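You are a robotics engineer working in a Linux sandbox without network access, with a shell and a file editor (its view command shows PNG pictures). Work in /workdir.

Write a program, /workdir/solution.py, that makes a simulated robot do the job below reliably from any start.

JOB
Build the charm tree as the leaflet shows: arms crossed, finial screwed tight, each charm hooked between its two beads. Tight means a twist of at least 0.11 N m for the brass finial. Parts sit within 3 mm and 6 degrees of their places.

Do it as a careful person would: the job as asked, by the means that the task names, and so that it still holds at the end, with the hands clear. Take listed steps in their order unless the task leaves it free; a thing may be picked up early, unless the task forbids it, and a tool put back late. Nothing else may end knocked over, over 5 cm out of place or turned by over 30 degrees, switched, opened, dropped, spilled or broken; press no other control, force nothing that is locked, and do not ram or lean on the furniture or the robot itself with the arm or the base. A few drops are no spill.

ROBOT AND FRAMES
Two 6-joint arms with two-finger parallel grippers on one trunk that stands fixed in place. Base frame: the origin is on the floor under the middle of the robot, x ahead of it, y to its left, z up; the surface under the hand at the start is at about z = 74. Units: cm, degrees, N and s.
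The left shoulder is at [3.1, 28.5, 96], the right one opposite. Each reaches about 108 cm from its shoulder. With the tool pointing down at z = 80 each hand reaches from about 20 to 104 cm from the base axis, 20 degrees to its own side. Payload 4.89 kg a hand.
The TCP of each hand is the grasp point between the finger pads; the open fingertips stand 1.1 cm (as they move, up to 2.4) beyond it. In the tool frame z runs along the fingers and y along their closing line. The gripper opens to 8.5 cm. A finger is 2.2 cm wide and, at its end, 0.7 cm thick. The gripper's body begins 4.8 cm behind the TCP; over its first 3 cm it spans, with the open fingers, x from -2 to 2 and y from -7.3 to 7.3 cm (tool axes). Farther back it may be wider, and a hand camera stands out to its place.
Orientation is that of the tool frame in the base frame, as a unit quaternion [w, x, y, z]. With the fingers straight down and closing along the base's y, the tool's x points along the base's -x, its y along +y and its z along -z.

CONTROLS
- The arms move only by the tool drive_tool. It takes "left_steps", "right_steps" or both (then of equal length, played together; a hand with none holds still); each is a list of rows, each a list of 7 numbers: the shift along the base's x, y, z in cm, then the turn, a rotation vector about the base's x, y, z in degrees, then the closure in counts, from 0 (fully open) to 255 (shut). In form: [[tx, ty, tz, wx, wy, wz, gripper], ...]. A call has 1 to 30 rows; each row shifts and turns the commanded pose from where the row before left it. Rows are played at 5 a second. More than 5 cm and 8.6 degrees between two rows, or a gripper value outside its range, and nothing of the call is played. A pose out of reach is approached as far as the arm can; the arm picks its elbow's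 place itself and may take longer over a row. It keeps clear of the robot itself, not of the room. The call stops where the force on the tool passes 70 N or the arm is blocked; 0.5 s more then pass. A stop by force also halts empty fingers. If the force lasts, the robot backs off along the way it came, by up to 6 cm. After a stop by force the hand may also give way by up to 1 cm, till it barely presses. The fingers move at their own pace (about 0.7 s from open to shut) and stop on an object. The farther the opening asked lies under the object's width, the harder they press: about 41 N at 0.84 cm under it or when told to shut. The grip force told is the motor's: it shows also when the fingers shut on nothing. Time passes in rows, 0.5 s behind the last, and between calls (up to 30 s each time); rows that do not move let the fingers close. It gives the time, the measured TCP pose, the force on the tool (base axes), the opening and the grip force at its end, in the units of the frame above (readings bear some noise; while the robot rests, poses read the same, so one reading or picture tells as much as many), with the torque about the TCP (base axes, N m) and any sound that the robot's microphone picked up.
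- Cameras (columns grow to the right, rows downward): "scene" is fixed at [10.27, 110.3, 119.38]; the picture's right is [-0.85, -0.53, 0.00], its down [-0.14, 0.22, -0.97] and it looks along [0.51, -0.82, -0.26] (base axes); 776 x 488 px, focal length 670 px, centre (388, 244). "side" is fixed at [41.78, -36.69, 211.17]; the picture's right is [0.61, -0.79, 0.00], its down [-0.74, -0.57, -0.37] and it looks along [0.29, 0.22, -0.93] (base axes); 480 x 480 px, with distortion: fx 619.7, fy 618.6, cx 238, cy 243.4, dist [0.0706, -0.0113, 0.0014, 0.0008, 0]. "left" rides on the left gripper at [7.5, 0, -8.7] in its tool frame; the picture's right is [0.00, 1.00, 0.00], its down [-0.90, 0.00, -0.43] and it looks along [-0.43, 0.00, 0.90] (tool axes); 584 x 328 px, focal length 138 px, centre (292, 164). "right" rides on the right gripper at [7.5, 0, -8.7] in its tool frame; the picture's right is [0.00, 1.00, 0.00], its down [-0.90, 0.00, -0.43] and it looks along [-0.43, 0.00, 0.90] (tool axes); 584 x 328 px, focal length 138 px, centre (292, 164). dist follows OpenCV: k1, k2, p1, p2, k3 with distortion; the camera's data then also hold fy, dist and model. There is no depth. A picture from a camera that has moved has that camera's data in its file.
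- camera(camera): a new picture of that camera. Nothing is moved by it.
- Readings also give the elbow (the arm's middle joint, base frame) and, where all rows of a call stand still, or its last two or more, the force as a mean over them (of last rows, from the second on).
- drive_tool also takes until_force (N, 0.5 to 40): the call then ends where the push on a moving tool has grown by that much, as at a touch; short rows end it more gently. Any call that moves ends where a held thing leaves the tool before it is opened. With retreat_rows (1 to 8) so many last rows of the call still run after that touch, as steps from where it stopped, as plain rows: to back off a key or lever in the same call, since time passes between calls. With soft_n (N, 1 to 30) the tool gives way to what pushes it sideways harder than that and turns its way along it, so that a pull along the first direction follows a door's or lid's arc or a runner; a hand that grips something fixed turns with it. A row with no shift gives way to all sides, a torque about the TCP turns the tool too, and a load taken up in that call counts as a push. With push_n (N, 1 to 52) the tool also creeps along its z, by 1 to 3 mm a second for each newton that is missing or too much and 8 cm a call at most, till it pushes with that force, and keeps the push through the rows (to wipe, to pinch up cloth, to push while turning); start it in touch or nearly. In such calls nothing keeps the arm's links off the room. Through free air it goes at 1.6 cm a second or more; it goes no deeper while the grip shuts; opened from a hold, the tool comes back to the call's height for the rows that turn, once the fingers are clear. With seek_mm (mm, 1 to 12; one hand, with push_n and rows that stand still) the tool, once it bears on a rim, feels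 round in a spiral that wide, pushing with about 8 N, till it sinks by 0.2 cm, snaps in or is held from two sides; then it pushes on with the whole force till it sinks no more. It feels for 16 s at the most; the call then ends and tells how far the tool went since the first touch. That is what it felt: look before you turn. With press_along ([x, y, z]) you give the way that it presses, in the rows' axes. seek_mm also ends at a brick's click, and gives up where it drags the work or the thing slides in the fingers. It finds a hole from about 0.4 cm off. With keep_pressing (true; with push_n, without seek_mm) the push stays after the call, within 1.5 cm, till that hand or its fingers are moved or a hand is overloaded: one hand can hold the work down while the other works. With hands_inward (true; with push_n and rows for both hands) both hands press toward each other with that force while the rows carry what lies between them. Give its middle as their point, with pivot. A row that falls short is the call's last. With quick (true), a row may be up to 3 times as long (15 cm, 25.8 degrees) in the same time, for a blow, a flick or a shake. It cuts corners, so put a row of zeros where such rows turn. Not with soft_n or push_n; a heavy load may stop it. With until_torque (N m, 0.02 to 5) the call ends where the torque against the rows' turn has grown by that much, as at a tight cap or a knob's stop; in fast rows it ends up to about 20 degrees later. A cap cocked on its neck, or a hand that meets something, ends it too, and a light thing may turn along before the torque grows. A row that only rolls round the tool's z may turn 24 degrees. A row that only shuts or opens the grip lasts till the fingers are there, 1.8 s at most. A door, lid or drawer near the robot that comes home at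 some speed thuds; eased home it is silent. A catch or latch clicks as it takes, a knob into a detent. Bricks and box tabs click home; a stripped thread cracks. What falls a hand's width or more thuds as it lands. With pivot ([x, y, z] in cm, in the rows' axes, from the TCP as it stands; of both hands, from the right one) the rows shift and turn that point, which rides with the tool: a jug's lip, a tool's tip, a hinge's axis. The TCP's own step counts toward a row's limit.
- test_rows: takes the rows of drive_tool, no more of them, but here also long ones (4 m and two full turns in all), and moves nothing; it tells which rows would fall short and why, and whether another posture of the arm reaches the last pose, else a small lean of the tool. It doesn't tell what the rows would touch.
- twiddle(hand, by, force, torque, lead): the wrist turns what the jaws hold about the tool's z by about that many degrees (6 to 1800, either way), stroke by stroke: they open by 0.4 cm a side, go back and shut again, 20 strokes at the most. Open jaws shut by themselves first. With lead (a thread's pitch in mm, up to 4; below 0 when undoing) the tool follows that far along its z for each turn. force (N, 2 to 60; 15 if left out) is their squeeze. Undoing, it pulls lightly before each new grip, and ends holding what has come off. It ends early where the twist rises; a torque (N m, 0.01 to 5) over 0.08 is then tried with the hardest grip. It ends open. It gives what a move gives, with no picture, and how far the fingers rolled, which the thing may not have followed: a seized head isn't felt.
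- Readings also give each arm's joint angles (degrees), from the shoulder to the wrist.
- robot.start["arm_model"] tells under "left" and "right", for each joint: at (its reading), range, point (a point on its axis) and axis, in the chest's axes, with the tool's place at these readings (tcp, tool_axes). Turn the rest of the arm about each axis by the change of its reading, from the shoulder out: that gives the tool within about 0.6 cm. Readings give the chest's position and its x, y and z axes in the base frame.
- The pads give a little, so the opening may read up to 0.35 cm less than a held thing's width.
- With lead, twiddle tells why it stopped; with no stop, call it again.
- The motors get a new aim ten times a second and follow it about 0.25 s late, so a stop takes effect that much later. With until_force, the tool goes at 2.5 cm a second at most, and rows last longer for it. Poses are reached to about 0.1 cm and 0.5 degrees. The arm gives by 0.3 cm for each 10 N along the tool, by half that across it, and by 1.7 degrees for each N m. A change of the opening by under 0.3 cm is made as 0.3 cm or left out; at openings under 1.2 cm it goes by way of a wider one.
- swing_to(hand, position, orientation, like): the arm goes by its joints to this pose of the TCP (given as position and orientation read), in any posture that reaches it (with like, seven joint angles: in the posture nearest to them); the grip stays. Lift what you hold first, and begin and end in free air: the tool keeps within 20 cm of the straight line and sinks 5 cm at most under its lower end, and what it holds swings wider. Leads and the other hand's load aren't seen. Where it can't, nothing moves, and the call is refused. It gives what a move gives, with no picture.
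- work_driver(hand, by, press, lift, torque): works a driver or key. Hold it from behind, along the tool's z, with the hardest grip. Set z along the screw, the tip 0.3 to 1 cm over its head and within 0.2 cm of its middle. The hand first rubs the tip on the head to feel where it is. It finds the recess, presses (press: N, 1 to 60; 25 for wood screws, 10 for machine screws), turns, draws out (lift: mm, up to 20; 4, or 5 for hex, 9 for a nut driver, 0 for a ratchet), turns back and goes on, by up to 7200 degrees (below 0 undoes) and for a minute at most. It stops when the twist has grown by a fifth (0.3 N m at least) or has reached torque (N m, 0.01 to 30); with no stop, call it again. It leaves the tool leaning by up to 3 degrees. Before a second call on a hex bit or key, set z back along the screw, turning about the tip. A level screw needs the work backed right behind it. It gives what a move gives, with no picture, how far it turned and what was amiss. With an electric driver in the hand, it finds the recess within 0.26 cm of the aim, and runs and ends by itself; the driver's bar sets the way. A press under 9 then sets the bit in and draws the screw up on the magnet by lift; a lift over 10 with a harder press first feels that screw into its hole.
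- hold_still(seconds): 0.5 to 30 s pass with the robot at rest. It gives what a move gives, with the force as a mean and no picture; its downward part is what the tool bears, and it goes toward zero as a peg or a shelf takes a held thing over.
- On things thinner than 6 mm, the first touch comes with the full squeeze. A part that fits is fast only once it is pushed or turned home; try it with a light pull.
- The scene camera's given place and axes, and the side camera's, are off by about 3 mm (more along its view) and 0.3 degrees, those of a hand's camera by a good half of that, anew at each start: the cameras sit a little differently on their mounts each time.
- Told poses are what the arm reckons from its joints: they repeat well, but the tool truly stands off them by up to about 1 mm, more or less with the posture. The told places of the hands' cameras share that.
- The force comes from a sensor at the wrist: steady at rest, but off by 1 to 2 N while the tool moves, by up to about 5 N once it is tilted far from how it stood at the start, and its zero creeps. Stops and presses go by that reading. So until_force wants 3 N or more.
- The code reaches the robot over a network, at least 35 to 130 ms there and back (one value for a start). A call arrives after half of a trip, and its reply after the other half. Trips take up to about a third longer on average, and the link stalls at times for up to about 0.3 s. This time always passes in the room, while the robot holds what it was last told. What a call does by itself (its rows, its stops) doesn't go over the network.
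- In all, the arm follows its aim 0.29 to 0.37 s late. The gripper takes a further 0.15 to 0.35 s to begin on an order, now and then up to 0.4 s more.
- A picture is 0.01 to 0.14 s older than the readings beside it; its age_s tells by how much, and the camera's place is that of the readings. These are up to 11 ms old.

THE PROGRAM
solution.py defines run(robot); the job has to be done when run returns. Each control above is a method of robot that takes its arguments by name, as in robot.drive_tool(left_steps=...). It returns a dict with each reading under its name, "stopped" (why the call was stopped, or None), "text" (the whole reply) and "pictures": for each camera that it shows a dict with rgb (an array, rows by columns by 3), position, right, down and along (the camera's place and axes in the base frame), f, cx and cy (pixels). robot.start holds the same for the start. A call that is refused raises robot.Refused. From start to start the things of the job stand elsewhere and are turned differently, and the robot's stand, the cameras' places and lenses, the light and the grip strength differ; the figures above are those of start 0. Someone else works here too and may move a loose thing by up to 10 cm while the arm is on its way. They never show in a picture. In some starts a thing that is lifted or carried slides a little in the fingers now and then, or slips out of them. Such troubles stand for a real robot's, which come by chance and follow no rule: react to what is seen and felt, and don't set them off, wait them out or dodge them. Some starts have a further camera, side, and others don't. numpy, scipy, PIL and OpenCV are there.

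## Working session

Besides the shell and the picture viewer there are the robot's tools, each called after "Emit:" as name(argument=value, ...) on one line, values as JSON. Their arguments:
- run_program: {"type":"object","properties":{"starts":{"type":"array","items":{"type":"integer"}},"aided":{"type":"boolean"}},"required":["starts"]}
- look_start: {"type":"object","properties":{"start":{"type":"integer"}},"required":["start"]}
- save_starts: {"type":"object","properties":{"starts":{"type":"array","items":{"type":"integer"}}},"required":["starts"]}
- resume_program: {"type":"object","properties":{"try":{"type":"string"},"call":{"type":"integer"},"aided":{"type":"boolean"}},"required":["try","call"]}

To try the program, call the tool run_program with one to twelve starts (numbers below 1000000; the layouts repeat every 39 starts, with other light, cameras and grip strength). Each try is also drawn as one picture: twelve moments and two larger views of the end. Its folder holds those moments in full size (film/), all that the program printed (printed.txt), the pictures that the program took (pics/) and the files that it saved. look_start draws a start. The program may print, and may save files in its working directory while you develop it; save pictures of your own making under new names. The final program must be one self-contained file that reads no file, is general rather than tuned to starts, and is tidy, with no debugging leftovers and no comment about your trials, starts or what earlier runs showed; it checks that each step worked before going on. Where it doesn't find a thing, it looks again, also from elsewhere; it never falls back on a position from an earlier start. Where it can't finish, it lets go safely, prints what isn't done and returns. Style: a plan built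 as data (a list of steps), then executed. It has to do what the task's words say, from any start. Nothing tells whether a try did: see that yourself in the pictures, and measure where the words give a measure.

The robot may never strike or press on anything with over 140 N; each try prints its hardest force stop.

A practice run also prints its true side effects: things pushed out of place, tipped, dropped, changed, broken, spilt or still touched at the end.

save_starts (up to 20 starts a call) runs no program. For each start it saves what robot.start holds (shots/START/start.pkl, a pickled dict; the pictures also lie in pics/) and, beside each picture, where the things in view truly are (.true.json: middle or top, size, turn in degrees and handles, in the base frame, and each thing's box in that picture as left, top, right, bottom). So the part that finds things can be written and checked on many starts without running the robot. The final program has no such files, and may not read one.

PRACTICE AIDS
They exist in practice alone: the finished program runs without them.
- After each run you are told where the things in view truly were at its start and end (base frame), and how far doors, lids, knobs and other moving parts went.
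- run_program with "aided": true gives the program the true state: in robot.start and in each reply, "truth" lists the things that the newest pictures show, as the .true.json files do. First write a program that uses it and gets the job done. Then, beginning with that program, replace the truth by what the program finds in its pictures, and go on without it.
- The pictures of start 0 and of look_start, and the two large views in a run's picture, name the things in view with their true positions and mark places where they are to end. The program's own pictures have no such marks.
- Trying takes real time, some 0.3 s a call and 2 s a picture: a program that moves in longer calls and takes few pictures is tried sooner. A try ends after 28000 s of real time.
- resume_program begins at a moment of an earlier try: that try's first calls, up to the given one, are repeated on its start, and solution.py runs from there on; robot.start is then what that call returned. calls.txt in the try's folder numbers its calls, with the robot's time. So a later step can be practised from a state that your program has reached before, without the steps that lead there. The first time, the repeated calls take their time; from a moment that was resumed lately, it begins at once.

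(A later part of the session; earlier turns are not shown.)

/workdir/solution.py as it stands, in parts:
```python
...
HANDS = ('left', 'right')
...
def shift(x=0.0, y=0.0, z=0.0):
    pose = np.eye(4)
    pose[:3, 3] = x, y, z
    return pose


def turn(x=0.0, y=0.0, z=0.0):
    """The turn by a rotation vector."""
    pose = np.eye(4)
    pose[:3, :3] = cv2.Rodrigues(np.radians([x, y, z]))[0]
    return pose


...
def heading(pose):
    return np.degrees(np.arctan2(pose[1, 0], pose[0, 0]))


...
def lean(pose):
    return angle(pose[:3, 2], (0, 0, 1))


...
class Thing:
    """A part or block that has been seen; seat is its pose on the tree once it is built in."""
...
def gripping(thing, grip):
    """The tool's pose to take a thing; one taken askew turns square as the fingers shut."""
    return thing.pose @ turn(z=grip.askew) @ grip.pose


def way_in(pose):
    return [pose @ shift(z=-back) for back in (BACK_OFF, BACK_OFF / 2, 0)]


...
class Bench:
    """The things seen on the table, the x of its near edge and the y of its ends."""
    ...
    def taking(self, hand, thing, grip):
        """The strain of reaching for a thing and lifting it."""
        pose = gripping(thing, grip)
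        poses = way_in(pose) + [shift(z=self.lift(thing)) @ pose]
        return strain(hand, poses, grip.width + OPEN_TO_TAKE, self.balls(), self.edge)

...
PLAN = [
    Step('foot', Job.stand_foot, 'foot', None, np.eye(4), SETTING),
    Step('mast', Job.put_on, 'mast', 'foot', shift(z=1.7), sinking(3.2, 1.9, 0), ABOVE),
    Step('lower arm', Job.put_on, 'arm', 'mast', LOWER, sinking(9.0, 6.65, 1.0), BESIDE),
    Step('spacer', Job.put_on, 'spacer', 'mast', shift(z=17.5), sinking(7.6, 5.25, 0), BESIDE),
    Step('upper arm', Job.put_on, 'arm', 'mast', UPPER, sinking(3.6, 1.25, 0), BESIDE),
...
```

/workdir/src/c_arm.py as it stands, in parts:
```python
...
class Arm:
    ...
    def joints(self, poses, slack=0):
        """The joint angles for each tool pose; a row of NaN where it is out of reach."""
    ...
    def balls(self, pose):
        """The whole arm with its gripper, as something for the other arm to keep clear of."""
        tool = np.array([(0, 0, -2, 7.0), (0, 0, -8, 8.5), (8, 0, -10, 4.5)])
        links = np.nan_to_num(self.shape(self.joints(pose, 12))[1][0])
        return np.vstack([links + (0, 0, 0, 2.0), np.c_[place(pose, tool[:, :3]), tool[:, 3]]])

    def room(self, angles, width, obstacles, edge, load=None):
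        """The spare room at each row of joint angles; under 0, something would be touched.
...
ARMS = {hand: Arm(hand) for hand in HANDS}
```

View /workdir/runs/037_start6040/film.png

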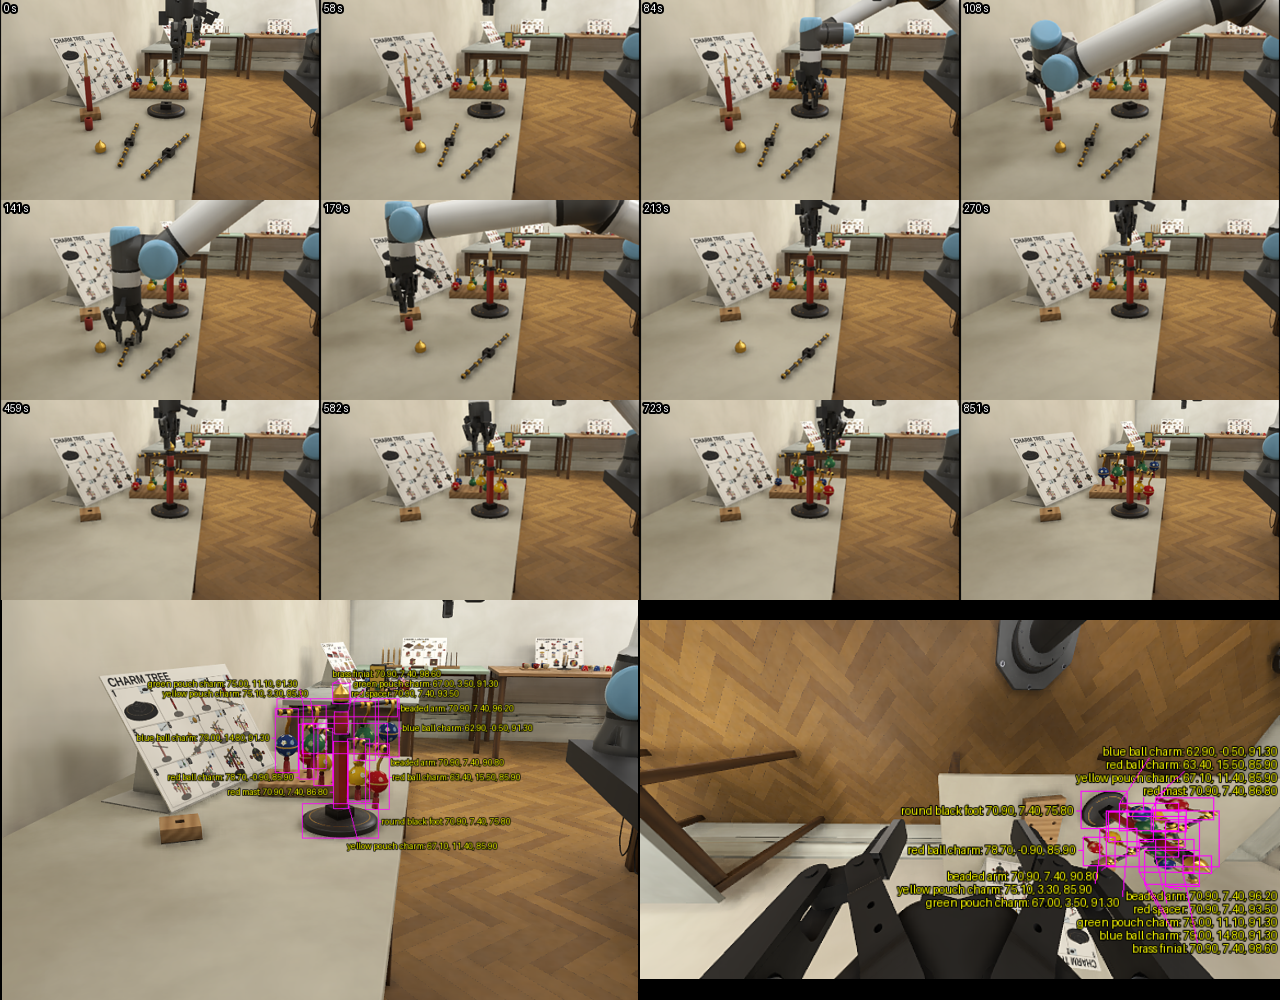

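Emit:
run_program(starts=[6042,6044,6047,6051,6053,6057,6059,6063,6065,6069,6071,6075])

```text
start 6042: the program ran to its end; ended at 848 s after 314 calls; force stops 0; side effects: none; picture: runs/038_start6042/film.png
truly, at the start (base frame, cm): round black foot middle [77.9, -4.9, 75.8], turned 127.0 degrees; red mast middle [93.8, 19.4, 85.8], turned -79.0 degrees; beaded arm middle [64.1, 15.7, 74.7], turned -92.0 degrees; beaded arm middle [79.9, 27.1, 74.7], turned -95.0 degrees; red spacer middle [91.7, 40.6, 76.0], turned 95.0 degrees; yellow pouch charm middle [84.1, -23.2, 79.9], turned -100.0 degrees; yellow pouch charm middle [75.8, -29.8, 79.9], turned -100.0 degrees; red ball charm middle [70.3, -20.7, 79.9], turned -100.0 degrees; red ball charm middle [91.0, -24.4, 79.9], turned -100.0 degrees; green pouch charm middle [82.7, -31.1, 79.9], turned -100.0 degrees; green pouch charm middle [77.2, -21.9, 79.9], turned -100.0 degrees; blue ball charm middle [68.9, -28.6, 79.9], turned -100.0 degrees; blue ball charm middle [89.6, -32.3, 79.9], turned -100.0 degrees; brass finial middle [88.4, 28.1, 75.7], turned -128.0 degrees; charm block middle [79.9, -26.5, 75.5], turned -100.0 degrees
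truly, at the end (base frame, cm): round black foot middle [75.5, -1.5, 75.8], turned 135.0 degrees; red mast middle [75.5, -1.5, 86.8], turned -136.0 degrees; beaded arm middle [75.5, -1.5, 96.2], turned 43.0 degrees; beaded arm middle [75.5, -1.5, 90.8], turned -46.0 degrees; red spacer middle [75.5, -1.5, 93.5], turned 64.0 degrees; yellow pouch charm middle [79.6, -5.6, 85.9], turned 43.0 degrees; yellow pouch charm middle [71.8, 2.7, 85.9], turned 44.0 degrees; red ball charm middle [68.0, 6.6, 85.9], turned 44.0 degrees; red ball charm middle [83.4, -9.7, 85.9], turned 43.0 degrees; green pouch charm middle [79.6, 2.2, 91.3], turned -47.0 degrees; green pouch charm middle [71.4, -5.3, 91.3], turned -47.0 degrees; blue ball charm middle [67.3, -9.3, 91.3], turned -47.0 degrees; blue ball charm middle [83.8, 6.0, 91.3], turned -47.0 degrees; brass finial middle [75.5, -1.5, 98.6], turned -178.0 degrees
The charm tree is built.

start 6044: the program ran to its end; ended at 800 s after 310 calls; force stops 0; side effects: none; picture: runs/038_start6044/film.png
truly, at the start (base frame, cm): round black foot middle [79.5, 2.3, 75.8], turned 27.0 degrees; red mast middle [83.5, 23.8, 85.8], turned -64.0 degrees; beaded arm middle [65.5, 31.2, 74.7], turned -87.0 degrees; beaded arm middle [73.7, 31.2, 74.7], turned -87.0 degrees; red spacer middle [103.1, 12.2, 76.0], turned 0.0 degrees; yellow pouch charm middle [77.2, -18.1, 79.9], turned -64.0 degrees; yellow pouch charm middle [74.4, -28.4, 79.9], turned -64.0 degrees; red ball charm middle [64.6, -24.2, 79.9], turned -64.0 degrees; red ball charm middle [83.5, -15.1, 79.9], turned -64.0 degrees; green pouch charm middle [80.7, -25.3, 79.9], turned -64.0 degrees; green pouch charm middle [70.9, -21.2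, 79.9], turned -64.0 degrees; blue ball charm middle [68.1, -31.4, 79.9], turned -64.0 degrees; blue ball charm middle [87.0, -22.3, 79.9], turned -64.0 degrees; brass finial middle [103.4, 30.3, 75.7], turned -92.0 degrees; mast block middle [83.5, 23.8, 75.3], turned -64.0 degrees; charm block middle [75.8, -23.3, 75.5], turned -64.0 degrees
truly, at the end (base frame, cm): round black foot middle [75.5, 0.0, 75.8], turned 45.0 degrees; red mast middle [75.5, 0.0, 86.8], turned -136.0 degrees; beaded arm middle [75.5, 0.0, 90.8], turned -46.0 degrees; beaded arm middle [75.5, 0.0, 96.2], turned -137.0 degrees; red spacer middle [75.5, 0.0, 93.5], turned -3.0 degrees; yellow pouch charm middle [79.5, -4.0, 85.9], turned 44.0 degrees; yellow pouch charm middle [71.6, 4.0, 85.9], turned 44.0 degrees; red ball charm middle [67.7, 7.9, 85.9], turned 43.0 degrees; red ball charm middle [83.2, -8.0, 85.9], turned 44.0 degrees; green pouch charm middle [79.6, 3.8, 91.3], turned -47.0 degrees; green pouch charm middle [71.4, -4.0, 91.3], turned -47.0 degrees; blue ball charm middle [67.4, -7.9, 91.3], turned -46.0 degrees; blue ball charm middle [83.7, 7.6, 91.3], turned -47.0 degrees; brass finial middle [75.5, 0.0, 98.6], turned 140.0 degrees
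The charm tree is built.

start 6047: the program ran to its end; ended at 1022 s after 373 calls; force stops 0; side effects: none; picture: runs/038_start6047/film.png
truly, at the start (base frame, cm): round black foot middle [79.0, -2.9, 75.8], turned -82.0 degrees; red mast middle [92.1, 13.5, 85.8], turned -113.0 degrees; beaded arm middle [67.8, 21.5, 74.7], turned 90.0 degrees; beaded arm middle [75.1, 26.5, 74.7], turned -87.0 degrees; red spacer middle [83.1, 20.0, 76.0], turned 144.0 degrees; yellow pouch charm middle [78.5, -18.7, 79.9], turned -98.0 degrees; yellow pouch charm middle [70.5, -25.7, 79.9], turned -98.0 degrees; red ball charm middle [64.7, -16.8, 79.9], turned -98.0 degrees; red ball charm middle [85.5, -19.6, 79.9], turned -98.0 degrees; green pouch charm middle [77.5, -26.6, 79.9], turned -98.0 degrees; green pouch charm middle [71.6, -17.7, 79.9], turned -98.0 degrees; blue ball charm middle [63.6, -24.7, 79.9], turned -98.0 degrees; blue ball charm middle [84.4, -27.6, 79.9], turned -98.0 degrees; brass finial middle [87.3, 27.4, 75.7], turned -84.0 degrees; charm block middle [74.5, -22.2, 75.5], turned -98.0 degrees
truly, at the end (base frame, cm): round black foot middle [75.4, -1.6, 75.8], turned -45.0 degrees; red mast middle [75.4, -1.6, 86.8], turned -135.0 degrees; beaded arm middle [75.4, -1.6, 96.2], turned 45.0 degrees; beaded arm middle [75.4, -1.6, 90.8], turned -45.0 degrees; red spacer middle [75.4, -1.6, 93.5], turned 132.0 degrees; yellow pouch charm middle [79.4, -5.5, 85.9], turned 46.0 degrees; yellow pouch charm middle [71.5, 2.3, 85.9], turned 45.0 degrees; red ball charm middle [67.6, 6.1, 85.9], turned 45.0 degrees; red ball charm middle [83.6, -9.4, 85.9], turned 45.0 degrees; green pouch charm middle [79.5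, 2.2, 91.3], turned -45.0 degrees; green pouch charm middle [71.5, -5.6, 91.3], turned -45.0 degrees; blue ball charm middle [83.2, 6.1, 91.3], turned -45.0 degrees; blue ball charm middle [67.6, -9.7, 91.3], turned -45.0 degrees; brass finial middle [75.4, -1.6, 98.6], turned -133.0 degrees
lower arm: the arm has slipped out
The charm tree is built.

start 6051: the program ran to its end; ended at 1003 s after 386 calls; force stops 0; side effects: none; picture: runs/038_start6051/film.png
truly, at the start (base frame, cm): round black foot middle [77.7, 11.8, 75.8], turned -82.0 degrees; red mast middle [98.9, 23.5, 85.8], turned -112.0 degrees; beaded arm middle [80.8, 47.1, 74.7], turned -87.0 degrees; beaded arm middle [67.7, 38.8, 74.7], turned -77.0 degrees; red spacer middle [108.3, 38.6, 76.0], turned 30.0 degrees; yellow pouch charm middle [81.4, -4.9, 79.9], turned -60.0 degrees; yellow pouch charm middle [79.4, -15.3, 79.9], turned -60.0 degrees; red ball charm middle [69.3, -11.9, 79.9], turned -60.0 degrees; red ball charm middle [87.4, -1.3, 79.9], turned -60.0 degrees; green pouch charm middle [85.4, -11.8, 79.9], turned -60.0 degrees; green pouch charm middle [75.3, -8.4, 79.9], turned -60.0 degrees; blue ball charm middle [73.4, -18.8, 79.9], turned -60.0 degrees; blue ball charm middle [91.5, -8.2, 79.9], turned -60.0 degrees; brass finial middle [88.2, 35.2, 75.7], turned -66.0 degrees; charm block middle [80.4, -10.1, 75.5], turned -60.0 degrees
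truly, at the end (base frame, cm): round black foot middle [71.0, 12.0, 75.8], turned -90.0 degrees; red mast middle [71.0, 12.0, 86.8], turned -92.0 degrees; beaded arm middle [70.9, 12.0, 90.8], turned 179.0 degrees; beaded arm middle [70.9, 12.0, 96.2], turned -92.0 degrees; red spacer middle [70.9, 11.9, 93.5], turned -101.0 degrees; yellow pouch charm middle [76.5, 11.9, 85.9], turned 89.0 degrees; yellow pouch charm middle [65.5, 12.1, 85.9], turned 89.0 degrees; red ball charm middle [82.1, 11.9, 85.9], turned 89.0 degrees; red ball charm middle [59.6, 12.3, 85.9], turned 89.0 degrees; green pouch charm middle [70.9, 6.3, 91.3], turned -2.0 degrees; green pouch charm middle [71.3, 17.6, 91.3], turned -2.0 degrees; blue ball charm middle [70.7, 0.6, 91.3], turned -2.0 degrees; blue ball charm middle [71.5, 22.9, 91.3], turned -2.0 degrees; brass finial middle [71.0, 12.0, 98.6], turned 73.0 degrees
upper arm: the arm has slipped out
finial: the finial has slipped out
The charm tree is built.

start 6053: the program ran to its end; ended at 496 s after 219 calls; force stops 0; side effects: none; picture: runs/038_start6053/film.png
truly, at the start (base frame, cm): round black foot middle [70.4, 4.9, 75.8], turned -75.0 degrees; red mast middle [98.7, 19.5, 85.8], turned -106.0 degrees; beaded arm middle [68.3, 32.4, 74.7], turned -97.0 degrees; beaded arm middle [84.3, 24.2, 74.7], turned -81.0 degrees; red spacer middle [92.0, 45.1, 76.0], turned 16.0 degrees; yellow pouch charm middle [84.1, -10.0, 79.9], turned -94.0 degrees; yellow pouch charm middle [76.5, -17.5, 79.9], turned -94.0 degrees; red ball charm middle [70.1, -9.0, 79.9], turned -94.0 degrees; red ball charm middle [91.0, -10.5, 79.9], turned -94.0 degrees; green pouch charm middle [83.5, -18.0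, 79.9], turned -94.0 degrees; green pouch charm middle [77.1, -9.5, 79.9], turned -94.0 degrees; blue ball charm middle [69.5, -16.9, 79.9], turned -94.0 degrees; blue ball charm middle [90.4, -18.5, 79.9], turned -94.0 degrees; brass finial middle [100.7, 31.3, 75.7], turned 80.0 degrees; mast block middle [98.7, 19.5, 75.3], turned -106.0 degrees; charm block middle [80.3, -13.7, 75.5], turned -94.0 degrees
truly, at the end (base frame, cm): round black foot middle [69.4, 5.9, 75.8], turned -45.0 degrees; red mast middle [69.4, 5.9, 86.8], turned -135.0 degrees; beaded arm middle [69.5, 5.9, 96.2], turned -136.0 degrees; beaded arm middle [69.4, 5.9, 90.8], turned -45.0 degrees; red spacer middle [69.4, 5.9, 93.5], turned -14.0 degrees; yellow pouch charm middle [84.1, -10.0, 79.9], turned -94.0 degrees; yellow pouch charm middle [76.5, -17.5, 79.9], turned -94.0 degrees; red ball charm middle [70.1, -9.0, 79.9], turned -94.0 degrees; red ball charm middle [91.0, -10.5, 79.9], turned -94.0 degrees; green pouch charm middle [83.5, -18.0, 79.9], turned -94.0 degrees; green pouch charm middle [77.1, -9.5, 79.9], turned -94.0 degrees; blue ball charm middle [69.5, -16.9, 79.9], turned -94.0 degrees; blue ball charm middle [90.4, -18.5, 79.9], turned -94.0 degrees; brass finial middle [107.7, 24.9, 75.7], turned 78.0 degrees
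finial: the finial is not where it should be
finial: no finial is seen that can be brought to its place
finial: no finial is seen that can be brought to its place
finial: no finial is seen that can be brought to its place
finial: no finial is seen that can be brought to its place
finial: no finial is seen that can be brought to its place
Not done: finial, finial tight, first yellow charm, second yellow charm, first red charm, second red charm, first green charm, second green charm, first blue charm, second blue charm, inspection

start 6057: the program ran to its end; ended at 831 s after 312 calls; force stops 0; side effects: none; picture: runs/038_start6057/film.png
truly, at the start (base frame, cm): round black foot middle [76.1, 4.1, 75.8], turned 81.0 degrees; red mast middle [95.4, 16.2, 85.8], turned -80.0 degrees; beaded arm middle [67.2, 30.8, 74.7], turned -88.0 degrees; beaded arm middle [76.1, 28.8, 74.7], turned -85.0 degrees; red spacer middle [83.0, 18.1, 76.0], turned -170.0 degrees; yellow pouch charm middle [83.0, -9.6, 79.9], turned -86.0 degrees; yellow pouch charm middle [76.6, -18.1, 79.9], turned -86.0 degrees; red ball charm middle [69.1, -10.6, 79.9], turned -86.0 degrees; red ball charm middle [90.0, -9.2, 79.9], turned -86.0 degrees; green pouch charm middle [83.6, -17.6, 79.9], turned -86.0 degrees; green pouch charm middle [76.0, -10.1, 79.9], turned -86.0 degrees; blue ball charm middle [69.6, -18.6, 79.9], turned -86.0 degrees; blue ball charm middle [90.6, -17.1, 79.9], turned -86.0 degrees; brass finial middle [82.1, 29.0, 75.7], turned -102.0 degrees; mast block middle [95.4, 16.2, 75.3], turned -80.0 degrees; charm block middle [79.8, -13.9, 75.5], turned -86.0 degrees
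truly, at the end (base frame, cm): round black foot middle [69.4, 4.5, 75.8], turned 45.0 degrees; red mast middle [69.4, 4.5, 86.8], turned -135.0 degrees; beaded arm middle [69.4, 4.5, 96.2], turned -135.0 degrees; beaded arm middle [69.4, 4.5, 90.8], turned -45.0 degrees; red spacer middle [69.4, 4.5, 93.5], turned 173.0 degrees; yellow pouch charm middle [73.4, 0.7, 85.9], turned 45.0 degrees; yellow pouch charm middle [65.5, 8.6, 85.9], turned 45.0 degrees; red ball charm middle [61.4, 12.5, 85.9], turned 45.0 degrees; red ball charm middle [77.3, -3.4, 85.9], turned 45.0 degrees; green pouch charm middle [65.4, 0.6, 91.3], turned -45.0 degrees; green pouch charm middle [73.4, 8.3, 91.3], turned -45.0 degrees; blue ball charm middle [61.5, -3.6, 91.3], turned -45.0 degrees; blue ball charm middle [77.3, 12.3, 91.3], turned -45.0 degrees; brass finial middle [69.4, 4.5, 98.6], turned -159.0 degrees
The charm tree is built.

start 6059: the program ran to its end; ended at 925 s after 330 calls; force stops 0; side effects: none; picture: runs/038_start6059/film.png
truly, at the start (base frame, cm): round black foot middle [76.1, 9.1, 75.8], turned 91.0 degrees; red mast middle [92.9, 36.9, 85.8], turned -103.0 degrees; beaded arm middle [72.2, 41.4, 74.7], turned -106.0 degrees; beaded arm middle [83.6, 42.3, 74.7], turned -80.0 degrees; red spacer middle [99.4, 16.9, 76.0], turned 16.0 degrees; yellow pouch charm middle [83.0, -8.9, 79.9], turned -93.0 degrees; yellow pouch charm middle [75.6, -16.5, 79.9], turned -93.0 degrees; red ball charm middle [69.0, -8.2, 79.9], turned -93.0 degrees; red ball charm middle [90.0, -9.2, 79.9], turned -93.0 degrees; green pouch charm middle [82.6, -16.9, 79.9], turned -93.0 degrees; green pouch charm middle [76.0, -8.5, 79.9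], turned -93.0 degrees; blue ball charm middle [68.6, -16.2, 79.9], turned -93.0 degrees; blue ball charm middle [89.6, -17.2, 79.9], turned -93.0 degrees; brass finial middle [104.5, 38.3, 75.7], turned -113.0 degrees; charm block middle [79.3, -12.7, 75.5], turned -93.0 degrees; mast block middle [92.9, 36.9, 75.3], turned -103.0 degrees
truly, at the end (base frame, cm): round black foot middle [73.0, 8.9, 75.8], turned 136.0 degrees; red mast middle [73.0, 8.9, 86.8], turned -136.0 degrees; beaded arm middle [73.0, 8.9, 96.2], turned -137.0 degrees; beaded arm middle [73.0, 8.9, 90.8], turned -47.0 degrees; red spacer middle [73.0, 8.9, 93.5], turned 16.0 degrees; yellow pouch charm middle [76.9, 4.8, 85.9], turned 43.0 degrees; yellow pouch charm middle [69.1, 12.8, 85.9], turned 43.0 degrees; red ball charm middle [65.4, 17.0, 85.9], turned 43.0 degrees; red ball charm middle [80.6, 0.6, 85.9], turned 43.0 degrees; green pouch charm middle [68.9, 5.0, 91.3], turned -48.0 degrees; green pouch charm middle [77.2, 12.7, 91.3], turned -47.0 degrees; blue ball charm middle [81.3, 16.4, 91.3], turned -47.0 degrees; blue ball charm middle [64.7, 1.2, 91.3], turned -48.0 degrees; brass finial middle [73.0, 8.9, 98.6], turned 117.0 degrees
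The charm tree is built.

start 6063: the program ran to its end; ended at 868 s after 319 calls; force stops 0; side effects: none; picture: runs/038_start6063/film.png
truly, at the start (base frame, cm): round black foot middle [70.3, 7.6, 75.8], turned -175.0 degrees; red mast middle [97.6, 18.1, 85.8], turned -111.0 degrees; beaded arm middle [67.6, 36.8, 74.7], turned -96.0 degrees; beaded arm middle [75.2, 32.7, 74.7], turned -94.0 degrees; red spacer middle [89.9, 33.7, 76.0], turned 6.0 degrees; yellow pouch charm middle [82.4, -5.8, 79.9], turned -94.0 degrees; yellow pouch charm middle [74.9, -13.3, 79.9], turned -94.0 degrees; red ball charm middle [68.4, -4.9, 79.9], turned -94.0 degrees; red ball charm middle [89.4, -6.2, 79.9], turned -94.0 degrees; green pouch charm middle [81.9, -13.7, 79.9], turned -94.0 degrees; green pouch charm middle [75.4, -5.3, 79.9], turned -94.0 degrees; blue ball charm middle [67.9, -12.9, 79.9], turned -94.0 degrees; blue ball charm middle [88.8, -14.2, 79.9], turned -94.0 degrees; brass finial middle [96.9, 41.4, 75.7], turned -73.0 degrees; charm block middle [78.6, -9.5, 75.5], turned -94.0 degrees; mast block middle [97.6, 18.1, 75.3], turned -111.0 degrees
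truly, at the end (base frame, cm): round black foot middle [69.4, 8.9, 75.8], turned -135.0 degrees; red mast middle [69.4, 8.9, 86.8], turned -136.0 degrees; beaded arm middle [69.4, 8.9, 90.8], turned -46.0 degrees; beaded arm middle [69.4, 8.9, 96.2], turned -136.0 degrees; red spacer middle [69.3, 8.9, 93.5], turned -11.0 degrees; yellow pouch charm middle [73.3, 4.8, 85.9], turned 44.0 degrees; yellow pouch charm middle [65.4, 12.8, 85.9], turned 45.0 degrees; red ball charm middle [61.7, 17.0, 85.9], turned 44.0 degrees; red ball charm middle [77.3, 1.0, 85.9], turned 44.0 degrees; green pouch charm middle [65.5, 4.9, 91.3], turned -46.0 degrees; green pouch charm middle [73.4, 12.6, 91.3], turned -46.0 degrees; blue ball charm middle [77.5, 16.5, 91.3], turned -46.0 degrees; blue ball charm middle [61.2, 1.2, 91.3], turned -46.0 degrees; brass finial middle [69.4, 8.9, 98.6], turned 143.0 degrees
The charm tree is built.

start 6065: the program ran to its end; ended at 858 s after 334 calls; force stops 0; side effects: none; picture: runs/038_start6065/film.png
truly, at the start (base frame, cm): round black foot middle [81.4, -1.8, 75.8], turned 36.0 degrees; red mast middle [91.4, 15.4, 85.8], turned -98.0 degrees; beaded arm middle [67.9, 30.5, 74.7], turned 87.0 degrees; beaded arm middle [75.2, 28.1, 74.7], turned -101.0 degrees; red spacer middle [95.0, 35.8, 76.0], turned 19.0 degrees; yellow pouch charm middle [83.2, -24.8, 79.9], turned -106.0 degrees; yellow pouch charm middle [74.3, -30.6, 79.9], turned -106.0 degrees; red ball charm middle [69.7, -21.0, 79.9], turned -106.0 degrees; red ball charm middle [89.9, -26.6, 79.9], turned -106.0 degrees; green pouch charm middle [81.0, -32.5, 79.9], turned -106.0 degrees; green pouch charm middle [76.5,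 -22.9, 79.9], turned -106.0 degrees; blue ball charm middle [67.5, -28.7, 79.9], turned -106.0 degrees; blue ball charm middle [87.8, -34.3, 79.9], turned -106.0 degrees; brass finial middle [89.1, 26.9, 75.7], turned -75.0 degrees; charm block middle [78.7, -27.7, 75.5], turned -106.0 degrees; mast block middle [91.4, 15.4, 75.3], turned -98.0 degrees
truly, at the end (base frame, cm): round black foot middle [75.5, 0.0, 75.8], turned 45.0 degrees; red mast middle [75.5, 0.0, 86.8], turned -135.0 degrees; beaded arm middle [75.5, 0.0, 90.8], turned 133.0 degrees; beaded arm middle [75.5, 0.0, 96.2], turned -136.0 degrees; red spacer middle [75.5, 0.0, 93.5], turned -15.0 degrees; yellow pouch charm middle [79.4, -4.0, 85.9], turned 43.0 degrees; yellow pouch charm middle [71.7, 4.1, 85.9], turned 43.0 degrees; red ball charm middle [67.8, 8.3, 85.9], turned 44.0 degrees; red ball charm middle [83.2, -8.0, 85.9], turned 44.0 degrees; green pouch charm middle [79.7, 3.8, 91.3], turned -47.0 degrees; green pouch charm middle [71.6, -3.9, 91.3], turned -46.0 degrees; blue ball charm middle [67.4, -7.9, 91.3], turned -46.0 degrees; blue ball charm middle [83.7, 7.6, 91.3], turned -46.0 degrees; brass finial middle [75.5, 0.0, 98.6], turned -127.0 degrees
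The charm tree is built.

start 6069: the program ran to its end; ended at 881 s after 339 calls; force stops 0; side effects: none; picture: runs/038_start6069/film.png
truly, at the start (base frame, cm): round black foot middle [86.0, 0.0, 75.8], turned -81.0 degrees; red mast middle [107.4, 11.3, 85.8], turned -69.0 degrees; beaded arm middle [73.0, 33.7, 74.7], turned -83.0 degrees; beaded arm middle [81.4, 31.8, 74.7], turned -91.0 degrees; red spacer middle [92.0, 20.0, 76.0], turned -90.0 degrees; yellow pouch charm middle [87.8, -16.9, 79.9], turned -95.0 degrees; yellow pouch charm middle [80.1, -24.3, 79.9], turned -95.0 degrees; red ball charm middle [73.8, -15.7, 79.9], turned -95.0 degrees; red ball charm middle [94.8, -17.6, 79.9], turned -95.0 degrees; green pouch charm middle [87.1, -24.9, 79.9], turned -95.0 degrees; green pouch charm middle [80.8, -16.3, 79.9], turned -95.0 degrees; blue ball charm middle [73.1, -23.6, 79.9], turned -95.0 degrees; blue ball charm middle [94.0, -25.5, 79.9], turned -95.0 degrees; brass finial middle [91.0, 37.1, 75.7], turned -63.0 degrees; charm block middle [83.9, -20.6, 75.5], turned -95.0 degrees
truly, at the end (base frame, cm): round black foot middle [75.9, 0.0, 75.8], turned -135.0 degrees; red mast middle [75.9, 0.0, 86.8], turned -135.0 degrees; beaded arm middle [75.9, -0.1, 90.8], turned -45.0 degrees; beaded arm middle [75.9, 0.0, 96.2], turned -135.0 degrees; red spacer middle [76.0, 0.0, 93.5], turned -106.0 degrees; yellow pouch charm middle [80.0, -4.0, 85.9], turned 45.0 degrees; yellow pouch charm middle [72.0, 4.0, 85.9], turned 45.0 degrees; red ball charm middle [68.0, 7.7, 85.9], turned 44.0 degrees; red ball charm middle [83.7, -8.1, 85.9], turned 45.0 degrees; green pouch charm middle [71.8,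 -3.8, 91.3], turned -46.0 degrees; green pouch charm middle [79.8, 4.0, 91.3], turned -45.0 degrees; blue ball charm middle [67.9, -7.9, 91.3], turned -45.0 degrees; blue ball charm middle [83.9, 7.6, 91.3], turned -45.0 degrees; brass finial middle [75.9, 0.0, 98.6], turned -125.0 degrees
The charm tree is built.

start 6071: the program ran to its end; ended at 968 s after 362 calls; force stops 0; side effects: none; picture: runs/038_start6071/film.png
truly, at the start (base frame, cm): round black foot middle [84.6, -9.0, 75.8], turned -39.0 degrees; red mast middle [100.1, 14.8, 85.8], turned -89.0 degrees; beaded arm middle [68.2, 15.2, 74.7], turned -93.0 degrees; beaded arm middle [86.0, 23.5, 74.7], turned -90.0 degrees; red spacer middle [78.1, 15.4, 76.0], turned 10.0 degrees; yellow pouch charm middle [79.5, -23.9, 79.9], turned -91.0 degrees; yellow pouch charm middle [72.4, -31.8, 79.9], turned -91.0 degrees; red ball charm middle [65.5, -23.7, 79.9], turned -91.0 degrees; red ball charm middle [86.5, -24.0, 79.9], turned -91.0 degrees; green pouch charm middle [79.4, -31.9, 79.9], turned -91.0 degrees; green pouch charm middle [72.5, -23.8, 79.9], turned -91.0 degrees; blue ball charm middle [65.4, -31.7, 79.9], turned -91.0 degrees; blue ball charm middle [86.4, -32.0, 79.9], turned -91.0 degrees; brass finial middle [95.6, 28.0, 75.7], turned -83.0 degrees; charm block middle [76.0, -27.9, 75.5], turned -91.0 degrees
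truly, at the end (base frame, cm): round black foot middle [75.4, -7.5, 75.8], turned 0.0 degrees; red mast middle [75.5, -7.5, 86.8], turned -90.0 degrees; beaded arm middle [75.5, -7.5, 96.2], turned -180.0 degrees; beaded arm middle [75.5, -7.5, 90.8], turned -90.0 degrees; red spacer middle [75.5, -7.5, 93.5], turned -66.0 degrees; yellow pouch charm middle [75.6, -1.9, 85.9], turned 1.0 degrees; yellow pouch charm middle [75.3, -13.2, 85.9], turned 0.0 degrees; red ball charm middle [75.4, -18.8, 85.9], turned 0.0 degrees; red ball charm middle [75.6, 3.6, 85.9], turned 1.0 degrees; green pouch charm middle [70.0, -7.5, 91.3], turned -78.0 degrees; green pouch charm middle [80.8, -7.6, 91.3], turned -92.0 degrees; blue ball charm middle [64.1, -7.5, 91.3], turned -90.0 degrees; blue ball charm middle [86.5, -7.7, 91.3], turned -90.0 degrees; brass finial middle [75.5, -7.5, 98.6], turned -159.0 degrees
second blue charm: the blue charm has slipped out
The charm tree is built.

start 6075: the program ran to its end; ended at 822 s after 311 calls; force stops 0; side effects: none; picture: runs/038_start6075/film.png
truly, at the start (base frame, cm): round black foot middle [85.4, 2.9, 75.8], turned 79.0 degrees; red mast middle [93.6, 25.5, 85.8], turned -59.0 degrees; beaded arm middle [65.4, 29.0, 74.7], turned -98.0 degrees; beaded arm middle [77.7, 29.7, 74.7], turned -90.0 degrees; red spacer middle [70.2, 11.8, 76.0], turned 38.0 degrees; yellow pouch charm middle [84.6, -18.5, 79.9], turned -98.0 degrees; yellow pouch charm middle [76.6, -25.4, 79.9], turned -98.0 degrees; red ball charm middle [70.8, -16.5, 79.9], turned -98.0 degrees; red ball charm middle [91.6, -19.4, 79.9], turned -98.0 degrees; green pouch charm middle [83.5, -26.4, 79.9], turned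 -98.0 degrees; green pouch charm middle [77.7, -17.5, 79.9], turned -98.0 degrees; blue ball charm middle [69.6, -24.4, 79.9], turned -98.0 degrees; blue ball charm middle [90.4, -27.4, 79.9], turned -98.0 degrees; brass finial middle [85.0, 39.1, 75.7], turned 2.0 degrees; charm block middle [80.6, -21.9, 75.5], turned -98.0 degrees
truly, at the end (base frame, cm): round black foot middle [75.5, 0.0, 75.8], turned 45.0 degrees; red mast middle [75.5, 0.0, 86.8], turned -134.0 degrees; beaded arm middle [75.4, 0.0, 90.8], turned -44.0 degrees; beaded arm middle [75.4, 0.1, 96.2], turned -134.0 degrees; red spacer middle [75.4, 0.1, 93.5], turned 97.0 degrees; yellow pouch charm middle [79.6, -3.9, 85.9], turned 46.0 degrees; yellow pouch charm middle [71.4, 3.8, 85.9], turned 46.0 degrees; red ball charm middle [67.5, 7.7, 85.9], turned 45.0 degrees; red ball charm middle [83.4, -7.9, 85.9], turned 46.0 degrees; green pouch charm middle [79.4, 3.9, 91.3], turned -45.0 degrees; green pouch charm middle [71.5, -3.8, 91.3], turned -45.0 degrees; blue ball charm middle [67.6, -8.1, 91.3], turned -44.0 degrees; blue ball charm middle [83.2, 7.8, 91.3], turned -44.0 degrees; brass finial middle [75.5, 0.0, 98.6], turned -62.0 degrees
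The charm tree is built.
```

```bash
cd /workdir && cat > t_far.py <<'EOF'
import sys,time,runpy,numpy as np
g=runpy.run_path(sys.argv[1] if len(sys.argv)>1 else 'solution.py'); globals().update(g)
def T(kind,x,y,z,yaw,seat=None): return Thing(kind,shift(x,y,z)@turn(z=yaw),seat)
site=shift(69.4,5.9,74)@turn(z=-45)
things=[Thing(s.kind,site@s.seat,s.seat) for s in PLAN[:5]]
things+=[T('mast block',98.7,19.5,74,-106),T('charm block',80.3,-13.7,74,-94)]
things+=[T('red charm',x,y,84.4,-94) for x,y in((84.1,-10),(76.5,-17.5),(70.1,-9),(91,-10.5),(83.5,-18),(77.1,-9.5),(69.5,-16.9),(90.4,-18.5))]
fin=T('finial',107.7,24.9,74,0)
for name,th in (('with block',things),('no block',things[:5]+things[6:])):
    b=Bench(th+[fin],59.0)
    n=0;ok=[]
    for hand in HANDS:
        for grip in [*fin.model.grips,*fin.model.rescues]:
            pose=gripping(fin,grip)
            A=ARMS[hand].joints(way_in(pose)+[shift(z=3.2)@pose])
            if np.isnan(A).any(): continue
            n+=1
            ok.append((hand,round(180-lean(pose)),round(heading(pose@turn(y=-90))),[round(float(x),2) for x in (ARMS[hand].room(A,grip.width+2,b.balls(),59).min(),ARMS[hand].room(A[:3],grip.width+1.3,b.balls(),59).min())],round(b.taking(hand,fin,grip),1)))
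    print(name,n); [print('  ',o) for o in ok]
EOF
python3 t_far.py; sed -n 1,110p src/c_arm.py; ls runs/038_start6053/pics | wc -l; tail -32 runs/038_start6053/calls.txt | cut -c1-110
```

```text
with block 62
   ('left', 50, -45, [0.46, 0.65], np.float64(1.4))
   ('left', 50, -30, [-0.71, -0.4], inf)
   ('left', 50, 15, [0.13, 0.13], np.float64(5.5))
   ('left', 50, 30, [-0.45, -0.45], inf)
   ('left', 60, -45, [-0.68, -0.68], inf)
   ('left', 60, -30, [-1.82, -1.82], inf)
   ('left', 70, -45, [-6.33, -6.33], inf)
   ('left', 70, -30, [-6.5, -6.5], inf)
   ('left', 35, 0, [1.03, 0.68], np.float64(0.7))
   ('left', 35, 15, [0.6, 0.6], np.float64(2.5))
   ('left', 35, -30, [0.09, -0.0], np.float64(4.4))
   ('left', 35, -15, [0.29, 0.29], np.float64(1.6))
   ('left', 35, -30, [0.09, -0.0], np.float64(4.4))
   ('left', 35, -15, [0.29, 0.29], np.float64(4.5))
   ('left', 35, 15, [0.65, 0.65], np.float64(4.1))
   ('left', 70, 0, [-6.5, -6.5], inf)
   ('left', 80, 0, [-7.97, -7.97], inf)
   ('left', 71, 15, [-23.83, -21.36], inf)
   ('left', 68, 11, [-17.61, -16.08], inf)
   ('left', 66, -6, [-8.67, -8.18], inf)
   ('left', 68, -11, [-17.61, -16.08], inf)
   ('left', 71, -15, [-23.83, -21.36], inf)
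   ('left', 75, -18, [-27.94, -24.73], inf)
   ('left', 80, -20, [-29.15, -25.4], inf)
   ('left', 85, -20, [-27.53, -23.48], inf)
   ('left', 65, 0, [-5.16, -5.16], inf)
   ('left', 66, -6, [-8.67, -8.18], inf)
   ('left', 68, -11, [-17.61, -16.08], inf)
   ('left', 71, -15, [-23.83, -21.36], inf)
   ('left', 75, -18, [-27.94, -24.73], inf)
   ('left', 80, -20, [-29.15, -25.4], inf)
   ('left', 85, -20, [-27.53, -23.48], inf)
   ('left', 71, 15, [-23.83, -21.36], inf)
   ('left', 68, 11, [-17.61, -16.08], inf)
   ('left', 66, 6, [-8.67, -8.18], inf)
   ('left', 53, 23, [-16.9, -15.7], inf)
   ('left', 53, -23, [-16.9, -15.7], inf)
   ('left', 60, -30, [-23.12, -20.92], inf)
   ('left', 68, -35, [-26.23, -23.22], inf)
   ('left', 77, -38, [-26.91, -23.25], inf)
   ('left', 47, 0, [-0.4, -0.4], inf)
   ('left', 49, -12, [-7.96, -7.85], inf)
   ('left', 53, -23, [-16.9, -15.7], inf)
   ('left', 60, -30, [-23.12, -20.92], inf)
   ('left', 68, -35, [-26.23, -23.22], inf)
   ('left', 77, -38, [-26.91, -23.25], inf)
   ('left', 53, 23, [-16.9, -15.7], inf)
   ('left', 49, 12, [-7.96, -7.85], inf)
   ('left', 43, -35, [-15.6, -14.6], inf)
   ('left', 53, -45, [-21.98, -19.94], inf)
   ('left', 64, -50, [-25.27, -22.38], inf)
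   ('left', 33, 0, [0.95, 0.69], np.float64(1.0))
   ('left', 36, -20, [-6.56, -6.67], inf)
   ('left', 43, -35, [-15.6, -14.6], inf)
   ('left', 53, -45, [-21.98, -19.94], inf)
   ('left', 64, -50, [-25.27, -22.38], inf)
   ('left', 36, 20, [-6.56, -6.67], inf)
   ('left', 81, -24, [-17.45, -16.03], inf)
   ('left', 76, 0, [-7.19, -7.19], inf)
   ('left', 77, -12, [-8.85, -8.32], inf)
   ('left', 81, -24, [-17.45, -16.03], inf)
   ('left', 77, 12, [-8.85, -8.32], inf)
no block 62
   ('left', 50, -45, [1.02, 0.67], np.float64(0.6))
   ('left', 50, -30, [1.02, 0.67], np.float64(0.4))
   ('left', 50, 15, [0.13, 0.13], np.float64(5.5))
   ('left', 50, 30, [-0.45, -0.45], inf)
   ('left', 60, -45, [-0.68, -0.68], inf)
   ('left', 60, -30, [-1.82, -1.82], inf)
   ('left', 70, -45, [-6.33, -6.33], inf)
   ('left', 70, -30, [-6.5, -6.5], inf)
   ('left', 35, 0, [1.03, 0.68], np.float64(0.7))
   ('left', 35, 15, [0.65, 0.65], np.float64(2.4))
   ('left', 35, -30, [1.02, 0.67], np.float64(1.0))
   ('left', 35, -15, [1.02, 0.67], np.float64(0.6))
   ('left', 35, -30, [1.02, 0.67], np.float64(1.1))
   ('left', 35, -15, [1.02, 0.67], np.float64(3.4))
   ('left', 35, 15, [0.65, 0.65], np.float64(4.1))
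   ('left', 70, 0, [-6.5, -6.5], inf)
   ('left', 80, 0, [-7.97, -7.97], inf)
   ('left', 71, 15, [-23.83, -21.36], inf)
   ('left', 68, 11, [-17.61, -16.08], inf)
   ('left', 66, -6, [-8.67, -8.18], inf)
   ('left', 68, -11, [-17.61, -16.08], inf)
   ('left', 71, -15, [-23.83, -21.36], inf)
   ('left', 75, -18, [-27.94, -24.73], inf)
   ('left', 80, -20, [-29.15, -25.4], inf)
   ('left', 85, -20, [-27.53, -23.48], inf)
   ('left', 65, 0, [-5.16, -5.16], inf)
   ('left', 66, -6, [-8.67, -8.18], inf)
   ('left', 68, -11, [-17.61, -16.08], inf)
   ('left', 71, -15, [-23.83, -21.36], inf)
   ('left', 75, -18, [-27.94, -24.73], inf)
   ('left', 80, -20, [-29.15, -25.4], inf)
   ('left', 85, -20, [-27.53, -23.48], inf)
   ('left', 71, 15, [-23.83, -21.36], inf)
   ('left', 68, 11, [-17.61, -16.08], inf)
   ('left', 66, 6, [-8.67, -8.18], inf)
   ('left', 53, 23, [-16.9, -15.7], inf)
   ('left', 53, -23, [-16.9, -15.7], inf)
   ('left', 60, -30, [-23.12, -20.92], inf)
   ('left', 68, -35, [-26.23, -23.22], inf)
   ('left', 77, -38, [-26.91, -23.25], inf)
   ('left', 47, 0, [-0.4, -0.4], inf)
   ('left', 49, -12, [-7.96, -7.85], inf)
   ('left', 53, -23, [-16.9, -15.7], inf)
   ('left', 60, -30, [-23.12, -20.92], inf)
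   ('left', 68, -35, [-26.23, -23.22], inf)
   ('left', 77, -38, [-26.91, -23.25], inf)
   ('left', 53, 23, [-16.9, -15.7], inf)
   ('left', 49, 12, [-7.96, -7.85], inf)
   ('left', 43, -35, [-15.6, -14.6], inf)
   ('left', 53, -45, [-21.98, -19.94], inf)
   ('left', 64, -50, [-25.27, -22.38], inf)
   ('left', 33, 0, [1.04, 0.69], np.float64(0.9))
   ('left', 36, -20, [-6.56, -6.67], inf)
   ('left', 43, -35, [-15.6, -14.6], inf)
   ('left', 53, -45, [-21.98, -19.94], inf)
   ('left', 64, -50, [-25.27, -22.38], inf)
   ('left', 36, 20, [-6.56, -6.67], inf)
   ('left', 81, -24, [-17.45, -16.03], inf)
   ('left', 76, 0, [-7.19, -7.19], inf)
   ('left', 77, -12, [-8.85, -8.32], inf)
   ('left', 81, -24, [-17.45, -16.03], inf)
   ('left', 77, 12, [-8.85, -8.32], inf)


# ---------------------------------------------------------------------------------------------------
# The robot's arms: joints, room, and paths
# ---------------------------------------------------------------------------------------------------

SHOULDER = np.array([6.0, 42.0, 96.0])
UPPER_ARM, FOREARM, SIDESTEP, WRIST, TOOL = 42.5, 39.2, 13.4, 10.0, 24.2
JOINT_LOW = np.array([-100, -80, 12, -55, 18, -168])
JOINT_HIGH = np.array([100, 105, 150, 262, 162, 168])
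JOINT_EASE = np.array([18, 18, 28, 18, 18, 18])
JOINT_TRAVEL = np.array([1.3, 1.2, 0.8, 0.5, 0.45, 0.2])
WIDE_BERTH, NARROW_BERTH = 2.5, 0.8
WIDE_OPEN, CAMERA = 8.52, (7.5, 0, -8.7)


def fingertip(width):
    """How far the fingertips stand beyond the TCP at an opening."""
    return np.sqrt(5.715 ** 2 - (width / 2 - 0.51) ** 2) - 3.26


def gripper_boxes(width):
    """The gripper's half toward the tool's y: rows of x, y and z ranges and the room each box needs."""
    tip, face = fingertip(width), width / 2
    return np.array([(-1.1, 1.1, face, face + 0.75, tip - 2.0, tip, 0.0),
                     (-1.35, 1.35, face, face + 1.3, tip - 3.6, tip - 2.0, 0.0),
                     (-2.0, 2.0, face, face + 3.2, -4.85, tip - 3.6, 0.2),
                     (-2.0, 2.0, -1.0, min(face + 4.3, 7.3), -6.3, -4.85, 0.0),
                     (-2.0, 2.0, -1.0, 7.3, -10.0, -6.3, 0.3),
                     (-5.3, -3.0, -1.0, 2.0, -11.8, -8.0, 0.1),
                     (6.2, 9.9, -1.0, 1.5, -11.8, -8.0, 0.5),
                     (3.0, 7.0, -1.0, 0.7, -14.0, -10.0, 0.5)])


class Arm:
    """One arm. Its six joints are reckoned as the left arm's; the right arm is its mirror image."""

    def __init__(self, hand):
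        self.mirror = np.diag([1.0, 1.0 if hand == 'left' else -1.0, 1.0, 1.0])

    def joints(self, poses, slack=0):
        """The joint angles for each tool pose; a row of NaN where it is out of reach."""
        poses = self.mirror @ np.reshape(poses, (-1, 4, 4)) @ self.mirror
        x, z = poses[:, :3, 0], poses[:, :3, 2]
        centre = poses[:, :3, 3] - TOOL * z - SHOULDER
        with np.errstate(invalid='ignore', divide='ignore'):
            swing = np.arctan2(centre[:, 1], centre[:, 0]) + np.arcsin(SIDESTEP / norm(centre[:, :2], axis=1))
            ahead, aside = self.plane(swing)
            bend = np.arccos(-(z * aside).sum(1))
            link = np.cross(z, aside) / np.sin(bend)[:, None]
            pitch = np.arctan2((link * ahead).sum(1), link[:, 2])
            out, up = (centre * ahead).sum(1) - WRIST * np.sin(pitch), centre[:, 2] - WRIST * np.cos(pitch)
            elbow = np.arccos((out ** 2 + up ** 2 - UPPER_ARM ** 2 - FOREARM ** 2) / (2 * UPPER_ARM * FOREARM))
            lift = np.arctan2(out, up) - np.arctan2(FOREARM * np.sin(elbow), UPPER_ARM + FOREARM * np.cos(elbow))
            roll = np.arctan2((x * np.cross(z, link)).sum(1), -(x * link).sum(1))
            angles = np.degrees(np.c_[-swing, lift, elbow, lift + elbow - pitch + np.pi / 2, bend, roll])
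            angles[:, 3] = (angles[:, 3] + 80) % 360 - 80
            angles[~((angles >= JOINT_LOW - slack) & (angles <= JOINT_HIGH + slack)).all(1)] = np.nan
        return angles

    def reaches(self, poses):
        return not np.isnan(self.joints(poses)).any()

    @staticmethod
    def plane(swing):
        zero = np.zeros_like(swing)
        return np.c_[np.cos(swing), np.sin(swing), zero], np.c_[-np.sin(swing), np.cos(swing), zero]

    def shape(self, angles):
        """For each row of joint angles, the tool pose and balls that cover the links, shoulder first."""
        swing, lift, elbow, wrist, bend, roll = np.radians(np.reshape(angles, (-1, 6))).T
        ahead, aside = self.plane(-swing)

        def way(pitch):
            return ahead * np.sin(pitch)[:, None] + np.outer(np.cos(pitch), (0, 0, 1))

        pitch = lift + elbow - wrist + np.pi / 2
        link = way(pitch)
        z = way(pitch + np.pi / 2) * np.sin(bend)[:, None] - aside * np.cos(bend)[:, None]
        x = np.cross(z, link) * np.sin(roll)[:, None] - link * np.cos(roll)[:, None]
        knee = SHOULDER + UPPER_ARM * way(lift)
        first = knee + FOREARM * way(lift + elbow)
        second = first - SIDESTEP * aside
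        centre = second + WRIST * link
        poses = np.tile(np.eye(4), (len(z), 1, 1))
        poses[:, :3] = np.stack([x, np.cross(z, x), z, centre + TOOL * z], axis=2)
        links = [(SHOULDER - SIDESTEP * aside, knee - SIDESTEP * aside, 6.5, 6), (knee, first, 5.5, 8),
                 (first + 2 * aside, second, 5.0, 4), (second - 2 * link, centre + 2 * link, 5.0, 4),
                 (centre - 2 * z, centre + (TOOL - 12.5) * z, 4.2, 5)]
        balls = np.hstack([np.insert(np.linspace(a, b, count, axis=1), 3, radius, axis=2)
                           for a, b, radius, count in links])
        return self.mirror @ poses @ self.mirror, balls @ self.mirror

    def balls(self, pose):
        """The whole arm with its gripper, as something for the other arm to keep clear of."""
        tool = np.array([(0, 0, -2, 7.0), (0, 0, -8, 8.5), (8, 0, -10, 4.5)])
        links = np.nan_to_num(self.shape(self.joints(pose, 12))[1][0])
        return np.vstack([links + (0, 0, 0, 2.0), np.c_[place(pose, tool[:, :3]), tool[:, 3]]])

    def room(self, angles, width, obstacles, edge, load=None):
        """The spare room at each row of joint angles; under 0, something would be touched.

        The table begins at x = edge. A load is given as balls in the tool's frame.
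        """
        poses, links = self.shape(angles)
        boxes = gripper_boxes(width)
        low, high, need = boxes[:, 0:6:2], boxes[:, 1:6:2], boxes[:, 6]
        corners = np.array([list(product(b[0:2], (-b[3], b[3]), b[4:6])) for b in boxes])
        heights = np.einsum('nk,bck->nbc', poses[:, 2, :3], corners).min(2) + poses[:, 2, 3:] - TABLE
        spare = np.minimum((heights[:, 2:] - 1.0).min(1), 12 * heights[:, :2].min(1))
162
188 428.0 s drive_tool
189 431.9 s drive_tool
190 434.8 s drive_tool
191 434.9 s camera
192 437.4 s drive_tool
193 437.6 s camera
194 442.1 s drive_tool
195 444.6 s drive_tool
196 444.8 s camera
197 447.3 s drive_tool
198 447.5 s camera
199 450.0 s drive_tool
200 450.2 s camera
201 452.7 s drive_tool
202 452.9 s camera
203 460.4 s drive_tool
204 464.4 s drive_tool
205 467.3 s drive_tool
206 467.4 s camera
207 469.9 s drive_tool
208 470.1 s camera
209 474.6 s drive_tool
210 477.1 s drive_tool
211 477.3 s camera
212 479.8 s drive_tool
213 480.0 s camera
214 482.5 s drive_tool
215 482.6 s camera
216 485.1 s drive_tool
217 485.3 s camera
218 492.4 s drive_tool
219 496.3 s drive_tool
```

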